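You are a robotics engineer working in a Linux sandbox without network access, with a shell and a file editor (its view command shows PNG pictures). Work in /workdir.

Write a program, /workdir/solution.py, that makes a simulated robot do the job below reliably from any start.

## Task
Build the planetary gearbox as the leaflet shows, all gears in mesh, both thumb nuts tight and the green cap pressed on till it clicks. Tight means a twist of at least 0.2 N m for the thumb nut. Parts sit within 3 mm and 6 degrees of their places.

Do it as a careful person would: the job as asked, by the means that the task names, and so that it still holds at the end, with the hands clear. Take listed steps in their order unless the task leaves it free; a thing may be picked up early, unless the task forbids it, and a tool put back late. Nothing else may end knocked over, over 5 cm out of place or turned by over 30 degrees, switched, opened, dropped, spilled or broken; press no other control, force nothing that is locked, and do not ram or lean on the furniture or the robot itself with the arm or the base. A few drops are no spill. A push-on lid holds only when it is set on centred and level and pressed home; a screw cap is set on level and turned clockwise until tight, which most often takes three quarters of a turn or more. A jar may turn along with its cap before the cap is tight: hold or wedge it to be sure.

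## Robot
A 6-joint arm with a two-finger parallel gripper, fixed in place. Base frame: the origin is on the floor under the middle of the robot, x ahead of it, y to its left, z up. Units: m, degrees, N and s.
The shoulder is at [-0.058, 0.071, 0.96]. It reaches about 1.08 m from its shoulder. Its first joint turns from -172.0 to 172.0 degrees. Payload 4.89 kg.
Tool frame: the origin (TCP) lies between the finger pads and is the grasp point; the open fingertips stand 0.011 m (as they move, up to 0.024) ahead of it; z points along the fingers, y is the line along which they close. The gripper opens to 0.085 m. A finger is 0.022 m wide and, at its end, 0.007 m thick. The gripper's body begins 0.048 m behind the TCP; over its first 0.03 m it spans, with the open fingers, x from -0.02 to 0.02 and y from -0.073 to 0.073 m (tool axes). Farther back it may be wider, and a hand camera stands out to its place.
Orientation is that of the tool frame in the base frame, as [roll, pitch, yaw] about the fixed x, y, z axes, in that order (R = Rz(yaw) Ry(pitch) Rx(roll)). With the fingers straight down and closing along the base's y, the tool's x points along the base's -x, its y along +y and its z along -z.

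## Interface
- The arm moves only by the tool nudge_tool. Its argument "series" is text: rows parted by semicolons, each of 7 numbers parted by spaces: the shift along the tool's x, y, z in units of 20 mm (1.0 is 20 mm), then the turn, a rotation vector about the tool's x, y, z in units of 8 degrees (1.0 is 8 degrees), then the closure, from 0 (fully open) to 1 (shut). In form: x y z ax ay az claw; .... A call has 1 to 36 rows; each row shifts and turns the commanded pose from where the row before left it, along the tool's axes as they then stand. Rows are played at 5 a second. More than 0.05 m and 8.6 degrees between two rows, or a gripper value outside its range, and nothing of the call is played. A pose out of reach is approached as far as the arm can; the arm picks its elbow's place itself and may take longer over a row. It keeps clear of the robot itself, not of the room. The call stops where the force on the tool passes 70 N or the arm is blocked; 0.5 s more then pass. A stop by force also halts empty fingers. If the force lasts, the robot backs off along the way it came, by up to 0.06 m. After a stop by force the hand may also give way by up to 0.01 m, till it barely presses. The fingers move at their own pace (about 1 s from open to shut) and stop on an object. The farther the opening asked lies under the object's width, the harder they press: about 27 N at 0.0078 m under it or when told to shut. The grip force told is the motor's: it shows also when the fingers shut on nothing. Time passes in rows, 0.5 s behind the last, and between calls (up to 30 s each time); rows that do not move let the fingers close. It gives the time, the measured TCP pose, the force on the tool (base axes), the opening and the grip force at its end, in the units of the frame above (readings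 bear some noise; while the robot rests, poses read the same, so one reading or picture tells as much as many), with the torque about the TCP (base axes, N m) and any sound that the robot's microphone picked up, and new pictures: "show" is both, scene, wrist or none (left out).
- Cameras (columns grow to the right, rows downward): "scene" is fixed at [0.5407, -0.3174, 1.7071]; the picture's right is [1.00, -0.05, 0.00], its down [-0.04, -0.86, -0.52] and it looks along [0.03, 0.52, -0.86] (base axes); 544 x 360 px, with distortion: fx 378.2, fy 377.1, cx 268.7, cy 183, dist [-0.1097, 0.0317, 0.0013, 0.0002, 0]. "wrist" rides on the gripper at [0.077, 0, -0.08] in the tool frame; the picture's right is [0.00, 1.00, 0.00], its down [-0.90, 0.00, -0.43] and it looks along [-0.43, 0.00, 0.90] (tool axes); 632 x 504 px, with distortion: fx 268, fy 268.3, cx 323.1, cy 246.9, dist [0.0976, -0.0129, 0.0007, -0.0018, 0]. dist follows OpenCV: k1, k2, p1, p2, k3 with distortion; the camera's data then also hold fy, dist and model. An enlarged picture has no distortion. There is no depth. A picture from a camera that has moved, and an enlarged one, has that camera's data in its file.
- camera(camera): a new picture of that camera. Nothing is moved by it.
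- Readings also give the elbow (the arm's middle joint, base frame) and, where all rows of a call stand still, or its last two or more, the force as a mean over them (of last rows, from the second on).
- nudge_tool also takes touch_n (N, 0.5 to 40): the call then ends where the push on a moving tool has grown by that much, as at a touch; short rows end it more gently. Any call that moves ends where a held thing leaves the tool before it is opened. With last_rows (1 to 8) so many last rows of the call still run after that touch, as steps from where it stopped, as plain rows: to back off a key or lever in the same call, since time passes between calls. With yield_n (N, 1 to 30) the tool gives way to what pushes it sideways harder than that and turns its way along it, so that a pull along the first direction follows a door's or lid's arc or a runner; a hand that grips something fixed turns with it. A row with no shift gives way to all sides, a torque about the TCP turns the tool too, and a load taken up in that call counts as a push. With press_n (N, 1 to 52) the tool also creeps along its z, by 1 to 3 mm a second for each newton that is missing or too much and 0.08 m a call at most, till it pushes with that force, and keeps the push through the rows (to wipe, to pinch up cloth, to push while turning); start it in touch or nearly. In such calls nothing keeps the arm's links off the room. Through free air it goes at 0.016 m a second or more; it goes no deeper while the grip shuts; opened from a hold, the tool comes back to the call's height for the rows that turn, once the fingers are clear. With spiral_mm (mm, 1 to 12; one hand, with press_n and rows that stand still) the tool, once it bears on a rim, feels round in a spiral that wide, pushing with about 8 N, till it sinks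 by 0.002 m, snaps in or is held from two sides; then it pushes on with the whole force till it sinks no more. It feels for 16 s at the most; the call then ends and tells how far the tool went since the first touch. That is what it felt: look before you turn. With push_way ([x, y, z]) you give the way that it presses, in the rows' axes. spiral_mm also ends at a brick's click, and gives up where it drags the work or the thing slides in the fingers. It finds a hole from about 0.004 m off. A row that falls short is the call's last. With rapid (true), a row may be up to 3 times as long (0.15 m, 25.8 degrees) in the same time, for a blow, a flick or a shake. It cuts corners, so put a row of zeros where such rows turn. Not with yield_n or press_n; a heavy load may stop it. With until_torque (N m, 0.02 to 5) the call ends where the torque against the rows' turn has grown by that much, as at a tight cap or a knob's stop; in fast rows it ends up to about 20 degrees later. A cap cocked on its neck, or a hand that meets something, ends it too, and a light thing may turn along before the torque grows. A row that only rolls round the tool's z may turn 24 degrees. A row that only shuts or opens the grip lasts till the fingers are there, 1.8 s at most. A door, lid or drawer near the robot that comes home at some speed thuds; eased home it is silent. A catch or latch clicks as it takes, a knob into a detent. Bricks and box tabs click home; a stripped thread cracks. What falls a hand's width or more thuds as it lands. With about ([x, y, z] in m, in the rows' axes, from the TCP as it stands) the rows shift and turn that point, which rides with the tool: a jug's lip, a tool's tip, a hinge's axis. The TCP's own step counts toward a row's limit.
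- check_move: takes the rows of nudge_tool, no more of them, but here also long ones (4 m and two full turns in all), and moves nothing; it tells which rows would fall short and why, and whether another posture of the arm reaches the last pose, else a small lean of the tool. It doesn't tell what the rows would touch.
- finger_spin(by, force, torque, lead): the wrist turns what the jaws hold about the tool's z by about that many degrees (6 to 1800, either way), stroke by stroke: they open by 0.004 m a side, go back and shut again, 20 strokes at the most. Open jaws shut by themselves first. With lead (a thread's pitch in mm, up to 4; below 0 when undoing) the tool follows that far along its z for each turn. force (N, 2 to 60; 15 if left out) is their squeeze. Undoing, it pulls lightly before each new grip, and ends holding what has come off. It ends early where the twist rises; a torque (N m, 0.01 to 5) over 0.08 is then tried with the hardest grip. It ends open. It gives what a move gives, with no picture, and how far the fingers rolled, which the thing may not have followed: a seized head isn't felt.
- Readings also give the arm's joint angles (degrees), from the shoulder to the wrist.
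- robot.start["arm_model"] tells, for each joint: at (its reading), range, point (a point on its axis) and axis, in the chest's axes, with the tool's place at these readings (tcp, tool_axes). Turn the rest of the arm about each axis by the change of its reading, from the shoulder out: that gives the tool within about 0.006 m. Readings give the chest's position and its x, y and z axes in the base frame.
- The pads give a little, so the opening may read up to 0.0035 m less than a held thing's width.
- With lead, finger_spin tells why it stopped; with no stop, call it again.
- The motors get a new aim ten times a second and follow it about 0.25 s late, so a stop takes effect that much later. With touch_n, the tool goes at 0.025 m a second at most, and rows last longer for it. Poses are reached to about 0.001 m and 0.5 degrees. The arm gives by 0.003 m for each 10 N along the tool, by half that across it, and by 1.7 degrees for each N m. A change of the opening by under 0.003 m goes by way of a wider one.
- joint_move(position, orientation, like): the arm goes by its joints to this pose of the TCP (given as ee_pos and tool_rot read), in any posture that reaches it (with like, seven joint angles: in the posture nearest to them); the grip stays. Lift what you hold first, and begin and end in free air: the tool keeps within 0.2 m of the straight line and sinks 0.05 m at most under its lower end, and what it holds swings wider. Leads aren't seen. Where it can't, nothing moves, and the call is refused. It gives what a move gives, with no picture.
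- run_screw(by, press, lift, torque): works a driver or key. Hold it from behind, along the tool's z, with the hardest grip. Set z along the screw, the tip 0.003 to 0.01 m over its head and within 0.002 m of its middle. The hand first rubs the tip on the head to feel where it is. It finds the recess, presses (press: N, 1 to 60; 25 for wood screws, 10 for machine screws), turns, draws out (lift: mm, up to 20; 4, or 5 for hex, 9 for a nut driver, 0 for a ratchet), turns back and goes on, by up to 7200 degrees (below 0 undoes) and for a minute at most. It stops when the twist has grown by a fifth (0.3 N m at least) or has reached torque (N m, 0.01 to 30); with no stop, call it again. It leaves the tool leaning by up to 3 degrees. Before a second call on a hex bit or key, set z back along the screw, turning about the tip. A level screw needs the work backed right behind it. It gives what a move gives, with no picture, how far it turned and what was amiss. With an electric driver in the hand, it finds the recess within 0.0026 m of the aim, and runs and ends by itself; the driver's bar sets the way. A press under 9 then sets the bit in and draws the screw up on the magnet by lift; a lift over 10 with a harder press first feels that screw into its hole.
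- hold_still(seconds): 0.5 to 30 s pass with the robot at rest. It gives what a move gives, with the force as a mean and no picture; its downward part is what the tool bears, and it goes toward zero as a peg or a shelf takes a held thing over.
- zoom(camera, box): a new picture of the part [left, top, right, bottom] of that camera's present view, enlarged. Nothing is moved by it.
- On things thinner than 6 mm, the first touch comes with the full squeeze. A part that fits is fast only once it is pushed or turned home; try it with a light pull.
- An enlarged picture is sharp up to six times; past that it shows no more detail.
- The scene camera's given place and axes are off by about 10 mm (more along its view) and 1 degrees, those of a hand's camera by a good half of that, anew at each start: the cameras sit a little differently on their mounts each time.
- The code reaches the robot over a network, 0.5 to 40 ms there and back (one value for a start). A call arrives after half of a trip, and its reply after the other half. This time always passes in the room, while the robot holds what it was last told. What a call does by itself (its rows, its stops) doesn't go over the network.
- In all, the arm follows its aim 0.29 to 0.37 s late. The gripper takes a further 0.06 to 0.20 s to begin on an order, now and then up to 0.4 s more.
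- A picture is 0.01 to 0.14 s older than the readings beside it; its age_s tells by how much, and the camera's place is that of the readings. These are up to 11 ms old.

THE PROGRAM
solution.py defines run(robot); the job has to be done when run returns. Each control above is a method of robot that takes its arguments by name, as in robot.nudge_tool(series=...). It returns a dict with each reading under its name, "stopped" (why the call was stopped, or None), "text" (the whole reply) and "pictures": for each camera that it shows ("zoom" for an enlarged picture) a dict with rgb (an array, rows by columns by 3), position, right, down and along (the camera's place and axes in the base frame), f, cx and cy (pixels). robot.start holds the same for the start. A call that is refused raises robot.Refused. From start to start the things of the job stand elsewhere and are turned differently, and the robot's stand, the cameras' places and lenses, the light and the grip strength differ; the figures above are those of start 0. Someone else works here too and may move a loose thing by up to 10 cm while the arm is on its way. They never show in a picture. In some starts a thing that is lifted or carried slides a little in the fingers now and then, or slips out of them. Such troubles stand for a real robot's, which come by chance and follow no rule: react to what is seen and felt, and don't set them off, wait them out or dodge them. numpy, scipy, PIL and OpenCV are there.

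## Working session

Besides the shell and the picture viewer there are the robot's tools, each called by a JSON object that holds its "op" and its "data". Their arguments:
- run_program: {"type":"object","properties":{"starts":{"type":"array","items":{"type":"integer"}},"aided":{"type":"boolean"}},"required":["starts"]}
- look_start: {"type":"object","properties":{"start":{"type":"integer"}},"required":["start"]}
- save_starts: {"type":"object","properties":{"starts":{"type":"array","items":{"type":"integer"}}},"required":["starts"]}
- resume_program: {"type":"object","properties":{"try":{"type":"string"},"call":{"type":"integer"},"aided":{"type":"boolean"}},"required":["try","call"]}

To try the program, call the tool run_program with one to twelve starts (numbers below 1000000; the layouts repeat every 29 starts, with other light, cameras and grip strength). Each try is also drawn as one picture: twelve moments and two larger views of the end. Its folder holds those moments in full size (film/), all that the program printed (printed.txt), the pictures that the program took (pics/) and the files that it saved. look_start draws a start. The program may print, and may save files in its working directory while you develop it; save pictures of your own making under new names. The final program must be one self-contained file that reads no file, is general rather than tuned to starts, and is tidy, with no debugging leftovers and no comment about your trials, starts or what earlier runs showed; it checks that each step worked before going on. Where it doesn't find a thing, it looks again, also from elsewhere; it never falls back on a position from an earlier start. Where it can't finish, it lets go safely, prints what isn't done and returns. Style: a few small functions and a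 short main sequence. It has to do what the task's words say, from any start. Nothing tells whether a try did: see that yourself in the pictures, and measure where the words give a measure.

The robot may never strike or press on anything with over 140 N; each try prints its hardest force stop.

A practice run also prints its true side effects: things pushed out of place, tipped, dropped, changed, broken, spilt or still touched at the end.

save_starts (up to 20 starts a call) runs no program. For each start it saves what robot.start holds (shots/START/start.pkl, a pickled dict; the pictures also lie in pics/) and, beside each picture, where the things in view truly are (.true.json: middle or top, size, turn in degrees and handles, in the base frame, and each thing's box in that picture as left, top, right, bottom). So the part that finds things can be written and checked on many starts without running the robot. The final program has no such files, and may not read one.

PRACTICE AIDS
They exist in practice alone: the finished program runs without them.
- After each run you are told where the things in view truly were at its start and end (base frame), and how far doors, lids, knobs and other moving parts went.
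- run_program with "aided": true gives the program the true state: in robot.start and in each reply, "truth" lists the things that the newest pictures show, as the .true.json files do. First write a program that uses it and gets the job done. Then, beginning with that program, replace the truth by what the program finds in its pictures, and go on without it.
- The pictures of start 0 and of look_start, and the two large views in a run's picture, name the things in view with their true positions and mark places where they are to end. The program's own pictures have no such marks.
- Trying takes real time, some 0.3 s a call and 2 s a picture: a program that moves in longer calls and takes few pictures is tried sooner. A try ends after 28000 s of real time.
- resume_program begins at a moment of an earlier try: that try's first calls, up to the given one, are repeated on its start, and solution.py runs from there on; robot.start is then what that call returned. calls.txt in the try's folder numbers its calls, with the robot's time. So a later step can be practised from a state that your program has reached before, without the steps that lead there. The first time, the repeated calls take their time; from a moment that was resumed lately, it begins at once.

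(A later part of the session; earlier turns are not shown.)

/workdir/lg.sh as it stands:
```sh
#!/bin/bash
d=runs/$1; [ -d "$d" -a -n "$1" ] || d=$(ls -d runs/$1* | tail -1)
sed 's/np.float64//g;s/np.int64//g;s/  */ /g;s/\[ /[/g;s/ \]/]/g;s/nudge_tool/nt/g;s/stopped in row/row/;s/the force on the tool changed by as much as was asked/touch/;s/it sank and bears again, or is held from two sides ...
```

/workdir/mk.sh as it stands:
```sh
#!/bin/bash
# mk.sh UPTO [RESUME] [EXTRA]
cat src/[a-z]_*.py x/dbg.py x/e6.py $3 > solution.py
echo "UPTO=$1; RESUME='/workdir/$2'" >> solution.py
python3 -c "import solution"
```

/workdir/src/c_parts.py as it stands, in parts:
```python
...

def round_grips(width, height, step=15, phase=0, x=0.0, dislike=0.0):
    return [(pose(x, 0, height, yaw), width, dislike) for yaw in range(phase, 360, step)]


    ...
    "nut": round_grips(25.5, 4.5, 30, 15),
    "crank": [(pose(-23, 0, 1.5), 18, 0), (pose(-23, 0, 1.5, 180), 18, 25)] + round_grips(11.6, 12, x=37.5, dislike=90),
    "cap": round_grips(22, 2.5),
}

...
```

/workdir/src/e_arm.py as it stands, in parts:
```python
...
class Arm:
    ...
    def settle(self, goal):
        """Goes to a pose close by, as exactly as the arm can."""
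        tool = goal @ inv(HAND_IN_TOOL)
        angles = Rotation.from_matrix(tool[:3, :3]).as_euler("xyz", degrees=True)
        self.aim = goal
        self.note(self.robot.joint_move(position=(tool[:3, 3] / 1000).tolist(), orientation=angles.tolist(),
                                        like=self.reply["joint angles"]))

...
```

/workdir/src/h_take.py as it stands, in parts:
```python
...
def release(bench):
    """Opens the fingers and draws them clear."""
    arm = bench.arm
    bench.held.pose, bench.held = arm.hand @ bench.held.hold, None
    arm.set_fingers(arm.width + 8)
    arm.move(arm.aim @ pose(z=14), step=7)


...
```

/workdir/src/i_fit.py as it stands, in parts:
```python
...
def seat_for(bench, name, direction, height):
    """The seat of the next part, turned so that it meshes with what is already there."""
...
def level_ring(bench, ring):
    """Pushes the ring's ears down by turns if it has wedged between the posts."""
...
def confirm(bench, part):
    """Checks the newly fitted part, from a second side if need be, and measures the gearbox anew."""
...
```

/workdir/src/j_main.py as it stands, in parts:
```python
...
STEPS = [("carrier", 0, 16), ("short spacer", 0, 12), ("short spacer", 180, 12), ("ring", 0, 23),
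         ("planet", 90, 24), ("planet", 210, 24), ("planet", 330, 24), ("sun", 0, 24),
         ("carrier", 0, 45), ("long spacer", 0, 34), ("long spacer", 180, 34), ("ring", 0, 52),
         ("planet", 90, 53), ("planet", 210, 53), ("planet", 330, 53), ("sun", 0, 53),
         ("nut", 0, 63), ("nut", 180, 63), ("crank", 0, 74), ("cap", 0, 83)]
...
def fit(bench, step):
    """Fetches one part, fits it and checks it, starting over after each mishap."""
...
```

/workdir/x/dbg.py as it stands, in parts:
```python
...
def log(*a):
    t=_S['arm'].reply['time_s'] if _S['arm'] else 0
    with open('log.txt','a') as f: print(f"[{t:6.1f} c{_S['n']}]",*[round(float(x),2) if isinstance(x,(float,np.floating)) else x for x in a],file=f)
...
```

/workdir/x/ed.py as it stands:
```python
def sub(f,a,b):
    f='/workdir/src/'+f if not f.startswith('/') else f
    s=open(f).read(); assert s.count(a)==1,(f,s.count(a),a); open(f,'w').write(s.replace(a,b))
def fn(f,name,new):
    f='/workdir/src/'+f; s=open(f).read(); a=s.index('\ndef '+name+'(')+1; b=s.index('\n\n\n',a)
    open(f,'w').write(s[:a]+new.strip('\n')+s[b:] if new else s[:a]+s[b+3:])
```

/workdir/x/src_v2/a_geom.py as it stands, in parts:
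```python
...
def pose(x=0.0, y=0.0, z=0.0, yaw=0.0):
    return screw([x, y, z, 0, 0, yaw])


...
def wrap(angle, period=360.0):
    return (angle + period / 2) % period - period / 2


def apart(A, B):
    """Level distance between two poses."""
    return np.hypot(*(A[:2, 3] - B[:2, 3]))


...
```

View /workdir/v/m.png

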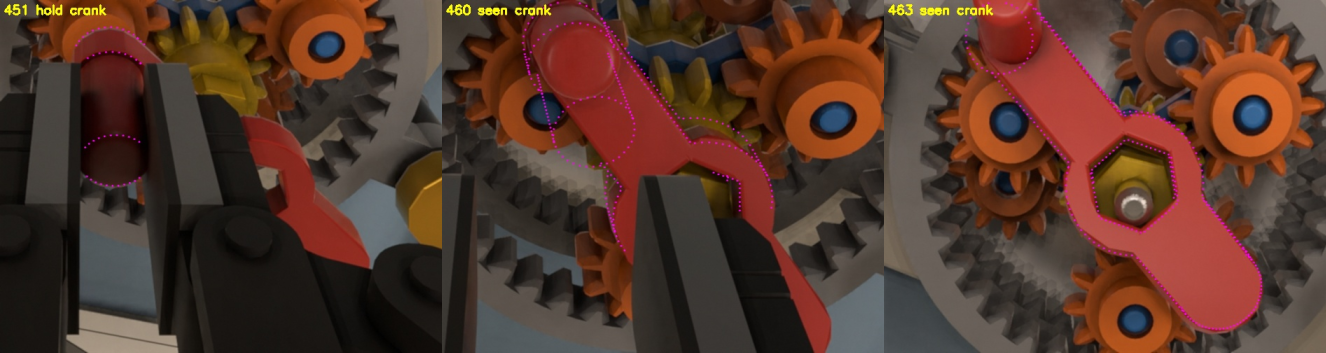

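```bash
cd /workdir && python3 - <<'E'
exec(open('/workdir/x/ed.py').read())
sub('c_parts.py','''    "crank": [(pose(-23, 0, 1.5), 18, 0), (pose(-23, 0, 1.5, 180), 18, 25)] + round_grips(11.6, 12, x=37.5, dislike=90),
''','''    "crank": [(pose(-23, 0, 1.5), 18, 0), (pose(-23, 0, 1.5, 180), 18, 25)]
             + [(pose(37.5, 0, 12, yaw), 11.6, 70 + abs(wrap(yaw, 180))) for yaw in range(0, 360, 30)],
''')
sub('c_parts.py','phase=0, x=0.0, dislike=0.0):\n    return [(pose(x, 0, height, yaw)','phase=0, dislike=0.0):\n    return [(pose(0, 0, height, yaw)')
E
cat > x/x6.py <<'E'
def prepare(bench,k):
    a=bench.arm; a.aim=a.hand; a.opening=0
    ring=min((p for p in bench.loose if p.name=='ring'),key=lambda p:apart(p.pose,bench.base.pose))
    ring.hold=pose(70,0,-1.5); bench.held=ring; release(bench)
    ring.pose=seat_for(bench,*STEPS[3]).pose
    level_ring(bench,ring); confirm(bench,ring)
    global line_up
    plain=line_up
    for err in (0.7,1.2,-1.8):
        log('######## yaw error',err)
        def skew(bench,step):
            seat,goal=plain(bench,step); a.settle(a.aim@pose(yaw=err)); return seat,goal
        line_up=skew
        bench.loose.append(bench.fitted.pop()); fit(bench,STEPS[3])
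    return 4
E
./mk.sh 4 'runs/021_start10/state3.pkl' x/x6.py
```

```text
(no output)
```

{"op": "resume_program", "data": {"try": "021_start10", "call": 117}}

```text
start 10: the program ran to its end; ended at 978 s after 331 calls; force stops 0; side effects: none; picture: runs/024_start10/film.png
truly, at the start (base frame, m): gearbox base middle [0.624, 0.212, 0.785], turned -45.0 degrees; planet carrier middle [0.421, 0.516, 0.758], turned -45.0 degrees; short spacer middle [0.527, 0.033, 0.745], turned 61.0 degrees; short spacer middle [0.594, 0.099, 0.745], turned -145.0 degrees; ring gear middle [0.511, 0.403, 0.749], turned -45.0 degrees; planet gear middle [0.514, 0.136, 0.75], turned -64.0 degrees; planet gear middle [0.491, 0.561, 0.75], turned 166.0 degrees; planet gear middle [0.669, 0.313, 0.75], turned 60.0 degrees; sun gear middle [0.264, 0.264, 0.754], turned -116.0 degrees; planet carrier middle [0.984, -0.056, 0.754], turned 123.0 degrees; long spacer middle [0.67, -0.128, 0.749], turned -46.0 degrees; long spacer middle [0.572, -0.059, 0.749], turned -76.0 degrees; ring gear middle [0.817, 0.093, 0.749], turned -45.0 degrees; planet gear middle [0.752, -0.147, 0.754], turned -52.0 degrees; planet gear middle [0.83, -0.132, 0.754], turned -65.0 degrees; planet gear middle [0.783, 0.003, 0.754], turned 49.0 degrees
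truly, at the end (base frame, m): gearbox base middle [0.624, 0.212, 0.785], turned -45.0 degrees; planet carrier middle [0.632, 0.21, 0.769], turned -105.0 degrees; ring gear middle [0.624, 0.212, 0.768], turned 135.0 degrees; planet gear middle [0.514, 0.136, 0.75], turned -64.0 degrees; planet gear middle [0.491, 0.561, 0.75], turned 166.0 degrees; planet gear middle [0.669, 0.313, 0.75], turned 60.0 degrees; sun gear middle [0.264, 0.264, 0.754], turned -116.0 degrees; planet carrier middle [0.984, -0.056, 0.754], turned 123.0 degrees; long spacer middle [0.67, -0.128, 0.749], turned -46.0 degrees; long spacer middle [0.572, -0.059, 0.749], turned -76.0 degrees; ring gear middle [0.817, 0.093, 0.749], turned -45.0 degrees; planet gear middle [0.752, -0.147, 0.754], turned -52.0 degrees; planet gear middle [0.83, -0.132, 0.754], turned -65.0 degrees; planet gear middle [0.783, 0.003, 0.754], turned 49.0 degrees; sun gear middle [0.72, -0.194, 0.754], turned 128.0 degrees; hand crank middle [0.406, 0.323, 0.759], turned 108.0 degrees
Trying again: the part is stuck
Trying again: the part is stuck
Trying again: the ring is not on its seat
Trying again: the ring is not on its seat
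Trying again: the part is stuck
Trying again: the part is stuck
done
```

```bash
cd /workdir; ./lg.sh 024 | grep -v 'patch\|grips\|base there' | cut -c1-150 | head -70
```

```text
[235.5 c108] seen ring [0.47 0.25 1.65 0.48 -0.31 5.29] 0.36
[243.1 c111] EAR [-0.13 -0.29 0.75 0. -0.1 0.02] [0.0, -0.2, -0.5]
[245.0 c113] seen ring [0.1 0.45 0.08 0.15 -0.06 0.03] 0.84
[246.9 c115] base [-0.15 0.42 0. 0. 0. 0.14] 0.7
[246.9 c116] seen ring [0.25 0.05 0.08 0.15 -0.06 -0.13] 0.83
[246.9 c117] seen carrier [0.27 0.07 -0.68 0.48 0.33 0.11] 0.8
[246.9 c117] ######## yaw error 0.7
[250.4 c119] examine ring [624.14 212.29 792.45] 0:0.81/123 0:0.80/117 0:0.79/115 0:0.29/-46
[259.8 c121] twice 0:0.82/278 0:0.82/278 0:0.82/278 7:0.29/-86 2:0.28/-135 5:0.25/-164 [624.13 212.54 763.]
[265.2 c123] second look [-0.03 -0.05 0.08 -0.19 0.01 0.04] 0.76 grip [-70. 0. 1.5 0. 0. -0.] tilt 0.29 z 23.13
[269.8 c126] gripped 19.9 23.6 [0.1, 0.0, -0.1] err [-0.08 0.11 0.12 0.1 -0.1 0.18]
[276.2 c130] hold [-0.04 -0.33 0.01] [0.23 -0.02 -0.09] 0.9 19.9
[279.6 c133] entry err [-0.24 -0.06 0.54 -0. -0. -0.18] [0.6, 0.3, -0.9] roll -47.85
[280.4 c135] ! nt row 3: sank None [-0.7, 1.5, 0.0]
[292.5 c135] pressed [0.38 -0.02 0.14 0.1 0.2 0.32] [-0.7, 1.5, 0.0] [-0.05, -0.02, 0.01] 19.9
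[297.0 c139] seen ring [0.24 0.25 0.29 -0.35 -0.72 -0.29] 0.85
[298.9 c141] base [0.33 -0.19 0. 0. 0. 0.01] 0.77
[298.9 c142] seen ring [-0.05 0.52 0.21 -0.37 -0.47 -0.03] 0.86
[298.9 c143] seen carrier [0.23 -0.36 -0.53 0.07 0.37 -0.1] 0.79
[298.9 c143] ######## yaw error 1.2
[302.4 c145] examine ring [624.05 212.66 792.45] 0:0.81/124 0:0.81/121 0:0.61/56 0:0.35/-39
[311.0 c147] twice 0:0.80/262 0:0.80/262 0:0.80/262 7:0.35/-82 6:0.28/-98 2:0.24/-171 [624.11 212.15 763.46]
[317.9 c149] second look [0. -0.08 -0.16 -0.35 0.2 -0.05] 0.84 grip [70. 0. 1.5 0. 0. 180.] tilt 0.28 z 23.35
[322.5 c152] gripped 19.9 23.8 [0.1, -0.2, 0.6] err [0.26 -0.06 0.3 -0.1 -0.2 0.03]
[323.3 c154] ! nt row 12: touch None [0.4, 0.3, -1.6]
[326.2 c154] STUCK 49.4 [0.4, 0.3, -1.6]
[331.3 c157] TROUBLE the part is stuck
[336.2 c159] examine ring [623.86 212.72 792.45] 0:0.80/121 0:0.80/121 0:0.65/67 0:0.35/-38
[345.2 c161] twice 0:0.81/275 0:0.81/275 0:0.81/275 7:0.36/-72 8:0.29/-82 4:0.23/-182 [623.93 212.58 763.29]
[350.2 c163] second look [0.02 -0.13 -0.19 -0.37 -0.2 0.08] 0.79 grip [-70. 0. 1.5 0. 0. -0.] tilt 0.41 z 23.15
[354.8 c166] gripped 19.6 23.7 [0.1, -0.5, -0.2] err [0.25 0.15 0.4 -0.2 -0. 0.11]
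[361.2 c170] hold [0.22 -0.05 0.15] [-0.66 0.08 0.21] 0.88 19.6
[364.6 c173] entry err [-0.12 0.19 0.49 0.04 0.08 0.27] [-0.5, 0.1, 0.6] roll -48.34
[365.4 c175] ! nt row 3: sank None [0.6, -0.4, 0.1]
[369.1 c175] pressed [-0.15 0.05 29.9 -0.34 -0.92 1.38] [0.6, -0.4, 0.1] [0.01, 0.01, -0.03] 19.6
[373.2 c179] seen ring [-1.89 -3.5 1.39 3.21 4.66 -4.91] 0.22
[377.1 c182] ! nt row 4: touch None [-0.8, -0.6, 1.1]
[378.5 c182] EAR [0.13 0.03 46.85 0. 0.2 -0.2] [-0.8, -0.6, 1.1]
[378.5 c183] ! nt row 3: sank None [-0.7, -0.3, 0.8]
[387.4 c185] seen ring [-0.25 -0.03 0.19 0.15 0.02 -1.6] 0.84
[389.4 c187] base [-0.5 -0.07 0. 0. 0. -0.05] 0.71
[389.4 c188] seen ring [0.33 0.07 0.14 0.16 -0.01 0.05] 0.85
[389.4 c189] seen carrier [0.3 0.01 -0.56 -0.01 0.02 0.02] 0.83
[389.4 c189] ######## yaw error -1.8
[393.0 c191] examine ring [624.45 212.36 792.45] 0:0.81/121 0:0.81/121 0:0.79/115 0:0.30/-56
[402.4 c193] twice 0:0.81/271 0:0.81/270 0:0.81/271 3:0.27/-143 1:0.25/-155 2:0.12/-274 [624.01 212.36 763.43]
[410.0 c195] second look [-0.03 -0.01 -0.1 -0.07 0.17 -0.02] 0.78 grip [70. 0. 1.5 0. 0. 180.] tilt 0.11 z 23.38
[414.6 c198] gripped 20.0 23.5 [-0.6, -0.2, -0.6] err [0.12 0.09 -0.23 -0.1 -0.1 0.01]
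[415.5 c200] ! nt row 12: touch None [2.0, -2.5, -0.7]
[418.4 c200] STUCK 49.07 [2.0, -2.5, -0.7]
[418.4 c201] ! nt row 4: touch None [0.8, -1.0, -1.2]
[422.0 c203] TROUBLE the part is stuck
[426.6 c205] examine ring [624.1 212.47 792.45] 0:0.82/124 0:0.42/-11 0:0.41/-14 0:0.35/-40
[435.8 c207] twice 0:0.83/286 4:0.46/11 0:0.83/286 8:0.34/-90 8:0.29/-77 2:0.22/-184 [624.2 212.67 763.22]
[441.1 c209] second look [0.02 0.01 0.03 0.01 -0.15 0.03] 0.81 grip [-70. 0. 1.5 0. 0. -0.] tilt 0.16 z 23.31
[445.7 c212] gripped 19.7 24.3 [0.2, -0.5, 0.6] err [0.11 0.51 0.34 -0. 0.1 0.09]
[452.0 c216] hold [0.09 -0.44 0.05] [0.01 -0.02 -0.24] 0.9 19.7
[455.4 c219] entry err [0.27 0.46 -0.14 0. -0. -0.2] [0.5, 0.2, 0.2] roll -47.87
[456.3 c221] ! nt row 3: sank None [0.6, 0.0, 1.2]
[472.6 c221] pressed [0.56 -0.27 -0.44 0.3 -0. -0.9] [0.6, 0.0, 1.2] [-0.04, -0.03, -0.01] 19.7
[476.9 c225] seen ring [1.67 -3.33 2.66 -0.32 0.08 -1.8] 0.38
[484.5 c228] EAR [0.27 0.05 0.25 -0. -0.1 -0.18] [-0.6, -0.6, 0.7]
[486.3 c230] seen ring [0.48 -6.52 0.75 0.52 -0.21 -4.74] 0.82
[493.5 c233] EAR [0.07 0.39 0.25 -0. -0.1 -0.18] [-0.3, -0.4, -0.3]
[495.4 c235] seen ring [0.11 -4.38 6.26 -1.57 -7.69 -2.49] 0.54
[502.5 c238] EAR [-0.4 -0.22 -0.15 -0.1 0. -0.18] [0.3, 0.6, 2.3]
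[504.4 c240] seen ring [0.41 -6.6 0.17 0.46 -0.1 -4.75] 0.84
[511.6 c243] EAR [0.64 0.12 0.35 -0. -0.1 -0.18] [0.1, -0.5, -0.4]
[513.5 c245] seen ring [0.57 -4.23 5.4 -2.62 -6.13 -2.26] 0.5
[520.6 c248] EAR [-0.22 -0.17 0.15 -0. -0.1 -0.18] [-1.0, -0.6, 1.2]
```

```bash
cd /workdir && ls src x && wc -l src/*.py && cat src/h_take.py
```

```text
src:
a_geom.py
b_shape.py
c_parts.py
d_view.py
e_arm.py
f_find.py
g_bench.py
h_take.py
i_fit.py
j_main.py

x:
basefit.py
cal0.npy
cal0.py
dbg.py
det0.py
det1.pkl
det1.py
det1b.py
det2.pkl
det2.py
dims.py
e1.py
e2.py
e3.py
e4.py
e5.py
e6.py
ed.py
holds.py
lib0.py
mock.py
mock2.py
nutdim.py
rect.py
rests.py
spots.pkl
src_v1
src_v2
stats.py
t1.py
t2.py
t3.py
vw.py
x1.py
x2.py
x3.py
x4.py
x5.py
x6.py
   80 src/a_geom.py
   94 src/b_shape.py
   72 src/c_parts.py
  168 src/d_view.py
  197 src/e_arm.py
  129 src/f_find.py
  195 src/g_bench.py
  220 src/h_take.py
  238 src/i_fit.py
   51 src/j_main.py
 1444 total
# ---------------------------------------------------------------- taking and leaving parts

LEANS = -48, 34


def examine(bench, part):
    """Measures how a loose part lies; returns the pictures of it, or none if it is not there."""
    shape = part.shape
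    bench.go(facing(bench.places_under(part.middle()).mean(0), 125, 40))
    view, fits = ways_to_lie(bench, part)
    views, fits = [view], likeliest(bench, [view], part, fits)
    T, support = fits[0]
    log("examine", part.name, part.middle(), *[f"{tilt_of(f[0]):.0f}:{f[1]:.2f}/{evidence(views, shape, f[0]):.0f}" for f in fits[:4]])
    if support > 0.25 and (tilt_of(T) > 1 or support < 0.68 or T[2, 3] > bench.table + 8):
        part.pose = T
        bench.go(bench.arm.aim @ pose(20, 70))
        views.append(look_at(bench, part, 24))
        fits = [refine(views, shape, refine(views, shape, T, FREE, 4)[0], FREE) for T, _ in fits[:6]]
        T, support = likeliest(bench, views, part, fits)[0]
        log(" twice", *[f"{tilt_of(f[0]):.0f}:{f[1]:.2f}/{evidence(views, shape, f[0]):.0f}" for f in fits], T[:3, 3])
    overlay(views[-1], [(shape, T)], "loc " + part.name)
    if support < 0.5:
        return []
    if part.name in ON_POSTS and tilt_of(T) > 100:
        T = T @ screw([0, 0, shape.height, 180, 0, 0])
    part.pose, part.support = T, support
    bench.loose = [other for other in bench.loose if other is part or gap_between([other.middle()], part.cloud()) > 7]
    return views


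def locate(bench, name):
    """The handiest loose part of this kind with pictures of it; looks farther and farther if it has gone."""
    shifts = [(0, 0), (140, 120), (-140, -100)]
    while True:
        known = [part for part in bench.loose if part.name == name and reachable(facing(part.middle(), 125, 40))]
        if known:
            part = min(known, key=lambda part: apart(part.pose, bench.base.pose) + 1000 * (part.support < 0.5))
            views = examine(bench, part)
            if views:
                return part, views
            bench.loose.remove(part)
            bench.mistaken.append(part)
            look_round(bench, part.middle(), name)
        elif shifts:
            bench.mistaken = []
            survey(bench, name, shifts.pop(0))
        else:
            raise Hopeless(f"no {name} is to be found")
        log(" known", name, *[f"{p.support:.2f}{p.pose[:3,3].round().astype(int)}" for p in bench.loose if p.name == name])


def grips_on(part):
    """Hand poses on the part as it lies, each with the width there and what speaks against it."""
    for grip, width, dislike in GRIPS[part.name]:
        for lean in range(-180, 180, 6):
            aimed = grip @ pose(z=3.5) @ leaning(lean)
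            hand = part.pose @ aimed
            if tilt_of(hand) < 52 and abs(hand[2, 1]) < 0.35:
                missed = sum(np.exp(-np.linalg.norm(np.cross(hand[:3, 1], miss[:3, 1])) * 3 - apart(hand, miss) / 20)
                             for miss in part.misses)
                cost = (dislike + tilt_of(hand) + 1.2 * abs(lean) + 3 * abs(lean - np.clip(lean, *LEANS))
                        + 100 * abs(hand[2, 1]) + 100 * missed + abs(posture(hand).roll) / 20)
                for aside in (0, -4, 4, -8, 8):
                    for depth in (3.5, 7, 1.5):
                        yield aimed @ pose(aside, 0, -depth), width, cost + 3 * abs(aside) + 4 * abs(depth - 3.5)


def placings(seat, hold, opening, obstacles):
    """The hand's poses that have a part, held like this, on its seat, each with the room round the hand."""
    for yaw in np.arange(0, 360, seat.period):
        hand = seat.pose @ pose(yaw=yaw) @ inv(hold)
        if tilt_of(hand) < 15 and reachable(hand):
            room = min(clearance(pose(z=z) @ hand, opening, obstacles) for z in (2, 20, 40, 80))
            if room > 1.5:
                yield hand, room


def choose_grip(bench, part, view, seat):
    """The best hand pose on the part that has room and is in reach, and the part's width there."""
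    obstacles, round_seat = bench.obstacles(part, part.middle()), bench.obstacles(part, seat.pose[:3, 3])
    floor = max(bench.table, apply(part.pose, part.shape.corners)[:, 2].min())
    choices = []
    for held, width, cost in sorted(grips_on(part), key=lambda grip: grip[2]):
        hand, opening = part.pose @ held, width + 10
        if choices and cost > min(choice[0] for choice in choices):
            break
        if (lowest_point(hand, opening) > floor + 1 and reachable(hand) and reachable(pose(z=20) @ hand)
                and clearance(held, width + 2, part.shape.cloud) > 0
                and all(clearance(hand @ pose(z=z), opening, obstacles) > 3 for z in (0, 25, 50))):
            detour = 0 if any(placings(seat, inv(held), width + 8, round_seat)) else 60
            choices.append((cost + detour + 2 * underfoot(view, hand, opening, floor), held, width))
    if not choices:
        raise Trouble(f"there is no room to take hold of the {part.name}")
    log(" grips", len(choices), np.array([c[0] for c in choices[:14]]).round())
    return min(choices, key=lambda choice: choice[0])[1:]


def underfoot(view, hand, opening, floor):
    """How uneven the surface looks where the open fingertips would come close to it."""
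    if lowest_point(hand, opening) > floor + 10:
        return 0.0
    tip = np.mgrid[-12:12.1:1.0, opening / 2 - 1:opening / 2 + 9:1.0, 0:1].reshape(3, -1).T
    return max(view.clutter(apply(hand, tip * [1, side, 1])) for side in (1, -1))


def crossing(first, second, part):
    """The part's pose, slid along the first line of sight to where the second picture has it."""
    seen = apply(search(second, part.shape, [part.pose], 5, FLAT)[0], part.shape.middle)
    rays = np.c_[part.middle() - first.camera[:3, 3], seen - second.camera[:3, 3]]
    return pose(*rays[:, 0] * np.clip(np.linalg.lstsq(rays, seen - part.middle(), rcond=None)[0][0], -0.02, 0.02)) @ part.pose


def untilted(T, upright, shape, slack):
    """The pose without its tilt against the upright one, if that lifts the shape's rim by less than the slack."""
    axis = np.cross(T[:3, 2], upright[:3, 2])
    if T[:3, 2] @ upright[:3, 2] < 0 or np.linalg.norm(axis) * shape.radius > slack:
        return T
    return nudged(T @ pose(*shape.middle), [0, 0, 0, *np.degrees(axis)]) @ pose(*-shape.middle)


def pick(bench, part, views, seat):
    arm = bench.arm
    held, width = choose_grip(bench, part, views[0], seat)
    before = held @ pose(z=apply(inv(held), part.shape.corners)[:, 2].max() + 10)
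    arm.opening = width + 10
    bench.go(part.pose @ before)
    close = look_at(bench, part, 6)
    T, _ = refine([*views, close], part.shape, crossing(views[0], close, part), FREE if len(views) > 1 else STANDING)
    log(" second look", unscrew(inv(part.pose) @ T), close.support(part.shape, T), "grip", unscrew(held), "tilt", tilt_of(T @ held), "z", T[2, 3] - bench.table)
    if close.support(part.shape, T) < 0.4:
        overlay(close, [(part.shape, T)], "gone " + part.name)
        raise Trouble(f"the {part.name} is no longer where it was")
    part.pose = T = untilted(T, np.eye(4), part.shape, 0.9)
    part.misses.append(T @ held)
    arm.settle(T @ before)
    arm.creep(T @ held, [0], 5)
    if (inv(T @ held) @ arm.hand)[2, 3] < 2:
        arm.set_fingers(0)
    log(" gripped", arm.width, arm.reply["grip_force"], arm.reply["ft_force"], "err", unscrew(inv(T @ held) @ arm.hand))
    if abs(arm.width - width) > 3:
        arm.set_fingers(width + 10)
        arm.move(T @ before, step=10)
        raise Trouble(f"the fingers did not get hold of the {part.name}")
    part.hold = inv(arm.hand) @ T
    part.hold[1, 3] = inv(held)[1, 3]
    bench.held = part
    if len(bench.places_under(part.middle())) > 1:
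        draw_out(bench)
    part.misses, bench.mistaken = [], []


def draw_out(bench):
    """Lifts the held part off the gearbox, but leaves it there rather than lift the gearbox too."""
    arm, start = bench.arm, bench.arm.aim
    arm.move(pose(z=2) @ start)
    clear = pose(z=bench.table + CLEAR_OF_SHAFT - bench.load(start)[:, 2].min()) @ start
    if arm.move(clear, step=5, touch_n=3.5) and arm.width > 3:
        log(" STUCK", arm.hand[2, 3] - start[2, 3], arm.reply["ft_force"])
        arm.move(start, step=5, touch_n=8)
        release(bench)
        raise Trouble("the part is stuck")


def measure_hold(bench):
    """Sees how the held part really sits between the fingers."""
    part, shape = bench.held, bench.held.shape
    view = look_at(bench, part, 8)
    guesses = [part.pose @ pose(yaw=yaw) for yaw in range(-15, 16, 5)]
    T, support = search(view, shape, guesses, 6, FREE)
    if part.name == "nut":  # its bevelled rim tells little about its distance
        level = search(view, shape, guesses, 6, FLAT)[0]
        T = level if apart(level, part.pose) < 1.5 else T
    if support < 0.6:
        slid = [bench.arm.hand @ leaning(lean) @ pose(z=z) @ part.hold for lean in range(-40, 41, 8) for z in (0, -6)]
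        T, support = max((T, support), search(view, shape, slid, 12, FREE), key=lambda fit: fit[1])
    log("  hold", (inv(bench.arm.hand) @ T - part.hold)[:3, 3], unscrew(inv(part.pose) @ T)[3:], support, bench.arm.width)
    overlay(view, [(shape, T)], "hold " + part.name)
    if support < 0.45:
        raise Trouble(f"the {part.name} does not sit well between the fingers")
    part.pose = untilted(T, part.pose, shape, 0.6)
    part.hold = inv(bench.arm.hand) @ part.pose


def release(bench):
    """Opens the fingers and draws them clear."""
    arm = bench.arm
    bench.held.pose, bench.held = arm.hand @ bench.held.hold, None
    arm.set_fingers(arm.width + 8)
    arm.move(arm.aim @ pose(z=14), step=7)


def room_to_leave(bench, part):
    """The hand's pose that stands the held part on a bare spot, as nearly upright as it can."""
    obstacles, opening = bench.obstacles(part, bench.base.middle(), 1000), bench.arm.width + 8
    lean = np.clip(np.degrees(np.arctan2(-part.hold[0, 2], part.hold[2, 2])), *LEANS)
    for spot in bench.spots:
        for roll in (0, 90, -90, 45, -45, 135, -135):
            hand = rolled(spot, roll) @ leaning(lean)
            low = min(lowest_point(hand, opening), bench.load(hand)[:, 2].min())
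            hand = pose(*spot[:2] - bench.load(hand)[:, :2].mean(0), bench.table - low) @ hand
            if (reachable(hand) and reachable(pose(z=30) @ hand) and clearance(hand, opening, obstacles) > 12
                    and gap_between(bench.load(hand), obstacles) > 25):
                return hand
    raise Hopeless(f"there is no room to set the {part.name} down")


def free_hand(bench):
    """Sets down what is still held, or notes where it was lost."""
    arm, part = bench.arm, bench.held
    if part and arm.width < 3:
        part.pose, bench.held = arm.hand @ part.hold, None
        log(" LOST", part.name, part.pose[:3, 3])
    elif part:
        hand = room_to_leave(bench, part)
        bench.go(pose(z=30) @ hand)
        arm.creep(pose(z=-1) @ hand, [0, 4], 3)
        log(" set down", unscrew(hand), "short", arm.hand[2, 3] - hand[2, 3], "tilt", tilt_of(hand @ part.hold))
        release(bench)
```

```bash
cd /workdir && cat src/i_fit.py src/j_main.py
```

```text
# ---------------------------------------------------------------- fitting parts

SHAFT_TOP, POST_TOP = 91.0, 69.3
NUT_TORQUE = 0.3

# A part's pose when fitted, the turn after which it fits again, and how high over it the part enters its guide.
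Seat = namedtuple("Seat", "pose period entry")


def seat_for(bench, name, direction, height):
    """The seat of the next part, turned so that it meshes with what is already there."""
    last = {part.name: part for part in bench.fitted}
    frame = bench.base.pose @ pose(z=height)

    def turn_of(part):
        return yaw_of(inv(frame) @ part.pose)

    if name in ("short spacer", "long spacer", "nut"):
        return Seat(frame @ pose(yaw=direction) @ pose(70), 15, POST_TOP - height)
    if name == "ring":
        return Seat(frame, 180, POST_TOP - height)
    if name == "planet":
        pin = turn_of(last["carrier"]) + direction
        return Seat(frame @ pose(yaw=pin) @ pose(30, yaw=15 - 3 * pin), 30, 20.3)
    if name == "sun":
        wishes = np.array([2 * turn_of(last["carrier"]) - turn_of(planet) + 15 for planet in bench.fitted[-3:]])
        return Seat(frame @ pose(yaw=wishes[0] + wrap(wishes - wishes[0], 30).mean()), 30, SHAFT_TOP - height)
    if name == "cap":
        return Seat(frame, 15, SHAFT_TOP - height)
    return Seat(frame @ pose(yaw=turn_of(last["sun"]) if "sun" in last else 0), 60, 8)


def choose_placing(bench, seat):
    """The hand's pose that has the held part on its seat and leaves the hand most room."""
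    arm, part = bench.arm, bench.held
    handy = 130 if part.name == "nut" else 0

    def cost(placing):
        roll = posture(placing[0]).roll
        return abs(roll - handy) / 30 + abs(roll - posture(arm.aim).roll) / 60 - min(placing[1], 10)

    choices = list(placings(seat, part.hold, arm.width + 8, bench.obstacles(part, seat.pose[:3, 3])))
    if not choices:
        raise Trouble(f"the {part.name} has to be taken hold of anew")
    return min(choices, key=cost)[0]


def shift_gearbox(bench, T):
    moved = T @ inv(bench.base.pose)
    for part in bench.gearbox():
        part.pose = moved @ part.pose


def track_base(bench):
    """Measures the base anew, from higher up if it is no longer where it was."""
    base = bench.base
    T, support = search(look_at(bench, base, 8), base.shape, [base.pose], 6, FLAT)
    log("  base", unscrew(inv(base.pose) @ T), support)
    if support < 0.4:
        turned = [base.pose @ pose(yaw=yaw) for yaw in range(-60, 61, 2)]
        shift_gearbox(bench, search(bench.overlook(base.middle(), 220), base.shape, turned, 130, FLAT)[0])
        bench.go(facing(base.pose[:3, 3], 140, 30))
        T, support = search(look_at(bench, base, 15), base.shape, [base.pose], 12, FLAT)
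        log("  BASE AGAIN", unscrew(T), support)
        if support < 0.4:
            raise Trouble("the base is not to be seen")
    shift_gearbox(bench, T)


def line_up(bench, step):
    """Brings the held part just over its guide; returns its seat and the hand's pose for it."""
    arm, base = bench.arm, bench.base
    goal = choose_placing(bench, seat_for(bench, *step))
    bench.go(pose(z=bench.table + CLEAR_OF_SHAFT - bench.load(goal)[:, 2].min()) @ goal)
    measure_hold(bench)
    seen = look_at(bench, base, 8).support(base.shape, base.pose)
    log("  base there", seen)
    if seen < 0.3:
        track_base(bench)
    seat = seat_for(bench, *step)
    goal = choose_placing(bench, seat)
    entry = pose(z=seat.entry + 2.5) @ goal
    if not arm.move(at_height(entry, arm.aim[2, 3]), entry, step=5, touch_n=4):
        arm.settle(entry)
    log(" entry err", unscrew(inv(entry) @ arm.hand), arm.reply["ft_force"], "roll", posture(goal).roll)
    return seat, goal


def thread_on(arm, part, seat, goal):
    """Feels for the post and pushes the part down it; returns whether it went home, or a ring well onto its posts."""
    for _ in range(3):
        arm.press([arm.aim] * 3, 7, spiral_mm=2)
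        log(" pressed", unscrew(inv(goal) @ arm.hand), arm.reply["ft_force"], arm.reply["wrist_torque"], arm.width)
        if arm.hand[2, 3] - goal[2, 3] < (seat.entry - 12 if part.name == "ring" else 1.5) or arm.width < 3:
            return True
    return False


def lower_home(arm, part, seat, goal):
    """Lowers the part and rocks it into mesh where it catches; returns whether it went home."""
    arm.creep(goal, [seat.entry, 10, 3], 6)
    log(" lowered", unscrew(inv(goal) @ arm.hand), arm.reply["ft_force"], arm.width)
    for _ in range(3):
        if not LEFT_PROUD.get(part.name, 1.5) < arm.hand[2, 3] - goal[2, 3] < 11 or arm.width < 3:
            break
        lying = arm.aim @ part.hold
        arm.press([lying @ pose(yaw=yaw) @ inv(part.hold) for yaw in 12 * np.sin(np.linspace(0, 2 * np.pi, 25))], 4)
        log(" pressed", unscrew(inv(goal) @ arm.hand), arm.reply["ft_force"], arm.reply["wrist_torque"], arm.width)
    return arm.hand[2, 3] - goal[2, 3] < LEFT_PROUD.get(part.name, 1.5) or arm.width < 3


def insert(bench, step):
    """Puts the held part on its seat and lets go of it; returns its pose there."""
    arm, part = bench.arm, bench.held
    for _ in range(3):
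        seat, goal = line_up(bench, step)
        home = (thread_on if part.name in ON_POSTS else lower_home)(arm, part, seat, goal)
        if not home:
            measure_hold(bench)
        if home or part.pose[2, 3] < seat.pose[2, 3] + 1.5:
            if part.name == "nut" and arm.width > 3:
                start_thread(arm, part)
            release(bench)
            return seat.pose @ pose(yaw=yaw_of(inv(seat.pose) @ part.pose))
        draw_out(bench)
    raise Trouble(f"the {part.name} does not go home")


def level_ring(bench, ring):
    """Pushes the ring's ears down by turns if it has wedged between the posts."""
    arm = bench.arm
    ears = sorted((ring.pose @ pose(x, 0, ring.shape.height) for x in (70, -70)), key=lambda ear: -apart(ear, arm.hand))
    for ear in 4 * ears:
        bench.go(at_height(arm.aim, bench.table + 130))
        if sits(bench, ring):
            return
        hand = min(ear, ear @ pose(yaw=180), key=lambda hand: abs(posture(hand).roll))
        arm.opening = 11
        bench.go(at_height(hand, bench.table + POST_TOP + 16))
        arm.settle(arm.aim)
        arm.creep(hand, [0], 10)
        log(" EAR", unscrew(inv(hand) @ arm.hand), arm.reply["ft_force"])
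        if arm.hand[2, 3] > bench.table + POST_TOP + 8:
            arm.press([arm.aim] * 3, 7, spiral_mm=3)


def start_thread(arm, nut):
    """Turns the nut onto its post under a light push."""
    lying = arm.aim @ nut.hold
    arm.press([lying @ pose(yaw=-yaw) @ inv(nut.hold) for yaw in np.arange(0, min(200, posture(arm.aim).roll + 155), 8)], 4)
    log(" started", unscrew(inv(lying) @ arm.hand @ nut.hold), arm.reply["ft_force"], arm.reply["wrist_torque"])


def free_rolls(bench, point, opening):
    """The range of the wrist's roll, round the present one, in which the hand keeps off the leaflet."""
    ends = []
    for step in (-5, 5):
        roll = posture(bench.arm.hand).roll
        while abs(roll + step) < 158 and clearance(rolled(point, roll + step), opening, bench.leaflet) > 12:
            roll += step
        ends.append(roll)
    return ends


def tighten(bench, nut):
    """Runs the nut down its post with a light grip, stroke by stroke, then twists it tight."""
    arm, width = bench.arm, GRIPS["nut"][0][1]
    axis = apply(nut.pose, [0, 0, 6])
    arm.settle(rolled(axis, posture(arm.hand).roll))
    end, start = free_rolls(bench, axis, width + 8)
    for _ in range(int(2400 / max(start - end, 100))):
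        arm.opening = width + 8
        arm.roll_to(start)
        arm.opening = width - 5
        stopped = arm.roll_to(end, until_torque=0.11)
        log(" stroke", posture(arm.hand).roll, arm.hand[:3, 3] - axis, arm.width, arm.reply["grip_force"], arm.reply["ft_force"], arm.reply["wrist_torque"])
        if arm.width < width - 4:
            raise Trouble("the nut is no longer between the fingers")
        if stopped:
            break
    for _ in range(4):
        stopped = arm.note(arm.robot.finger_spin(by=900, force=20, torque=NUT_TORQUE, lead=1.0))
        log(" spin", arm.reply["fingers rolled"], stopped)
        if stopped:
            break
    arm.opening = arm.width
    arm.settle(rolled(axis + [0, 0, 20], posture(arm.hand).roll))
    if "torque asked" not in str(stopped):
        raise Trouble("the nut does not tighten")


def press_cap(bench, cap):
    """Pushes the cap on with the shut fingertips till it clicks."""
    arm = bench.arm
    top = pose(*cap.pose[:3, 3], yaw_of(arm.hand)) @ pose(z=cap.shape.height)
    arm.move(pose(z=8) @ top)
    arm.set_fingers(0)
    arm.creep(pose(z=-1) @ top, [0, 4], 3)
    for force in (15, 28, 42):
        if "snap" in arm.heard or "click" in arm.heard:
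            break
        arm.press([arm.aim] * 8, force)
        log(" cap", force, arm.heard, unscrew(inv(top) @ arm.hand), arm.reply["ft_force"])
    arm.settle(pose(z=15) @ top)
    if "snap" not in arm.heard and "click" not in arm.heard:
        raise Trouble("the cap did not click")


def sits(bench, part):
    """Whether the part is seen on its seat; its turn there is noted."""
    view = look_at(bench, part, 5)
    guesses = turns(part.shape, part.pose) if part.name == "nut" else [part.pose @ pose(yaw=yaw) for yaw in (0, -5, 5)]
    T, support = search(view, part.shape, guesses, 3, FREE)
    off = inv(part.pose) @ T
    log("  seen", part.name, unscrew(off), support)
    overlay(view, [(part.shape, T)], "seen " + part.name)
    proud = (apply(off, part.shape.corners) - part.shape.corners)[:, 2].max()
    if support < 0.45 or np.linalg.norm(off[:3, 3]) > 4.5 or tilt_of(off) > 6 or proud > 3.5:
        return False
    part.pose = part.pose @ pose(yaw=yaw_of(off))
    return True


def confirm(bench, part):
    """Checks the newly fitted part, from a second side if need be, and measures the gearbox anew."""
    for hand in (at_height(bench.arm.aim, bench.table + 130), facing(part.pose[:3, 3], 110, 30)):
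        bench.go(hand)
        bench.fitted.append(part)
        track_base(bench)
        if sits(bench, part):
            bench.loose.remove(part)
            if part.name in ("ring", "planet"):
                sits(bench, [other for other in bench.fitted if other.name == "carrier"][-1])
            return
        bench.fitted.remove(part)
    raise Trouble(f"the {part.name} is not on its seat")


# ---------------------------------------------------------------- the leaflet's steps

# Each part in its order: its name, the direction of its place from the shaft and the height of its seat.
STEPS = [("carrier", 0, 16), ("short spacer", 0, 12), ("short spacer", 180, 12), ("ring", 0, 23),
         ("planet", 90, 24), ("planet", 210, 24), ("planet", 330, 24), ("sun", 0, 24),
         ("carrier", 0, 45), ("long spacer", 0, 34), ("long spacer", 180, 34), ("ring", 0, 52),
         ("planet", 90, 53), ("planet", 210, 53), ("planet", 330, 53), ("sun", 0, 53),
         ("nut", 0, 63), ("nut", 180, 63), ("crank", 0, 74), ("cap", 0, 83)]
FASTENINGS = {"ring": level_ring, "nut": tighten, "cap": press_cap}


def fit(bench, step):
    """Fetches one part, fits it and checks it, starting over after each mishap."""
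    name = step[0]
    for _ in range(10):
        try:
            free_hand(bench)
            part, views = locate(bench, name)
            pick(bench, part, views, seat_for(bench, *step))
            bench.arm.heard = ""
            part.pose = insert(bench, step)
            if name in FASTENINGS:
                FASTENINGS[name](bench, part)
            return confirm(bench, part)
        except (Trouble, bench.arm.robot.Refused) as trouble:
            print(f"Trying again: {trouble}")
            log("TROUBLE", trouble)
    raise Hopeless(f"the {name} could not be fitted")


def withdraw(bench):
    """Leaves the hand empty, open and well clear of the gearbox."""
    try:
        free_hand(bench)
        bench.go(at_height(bench.arm.aim, bench.table + 250))
        bench.arm.set_fingers(FULL_OPENING)
    except (Trouble, Hopeless, bench.arm.robot.Refused) as trouble:
        print(f"The hand could not be drawn clear: {trouble}")


def run(robot):
    bench = Bench(robot)
    try:
        calibrate(bench)
        bench.spots = bare_spots(bench, survey(bench))
        for step in STEPS:
            fit(bench, step)
        print("The gearbox is built.")
    except (Trouble, Hopeless, robot.Refused) as trouble:
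        print(f"Stopped: {trouble}. Not fitted: {', '.join(step[0] for step in STEPS[len(bench.fitted):])}.")
    withdraw(bench)
```

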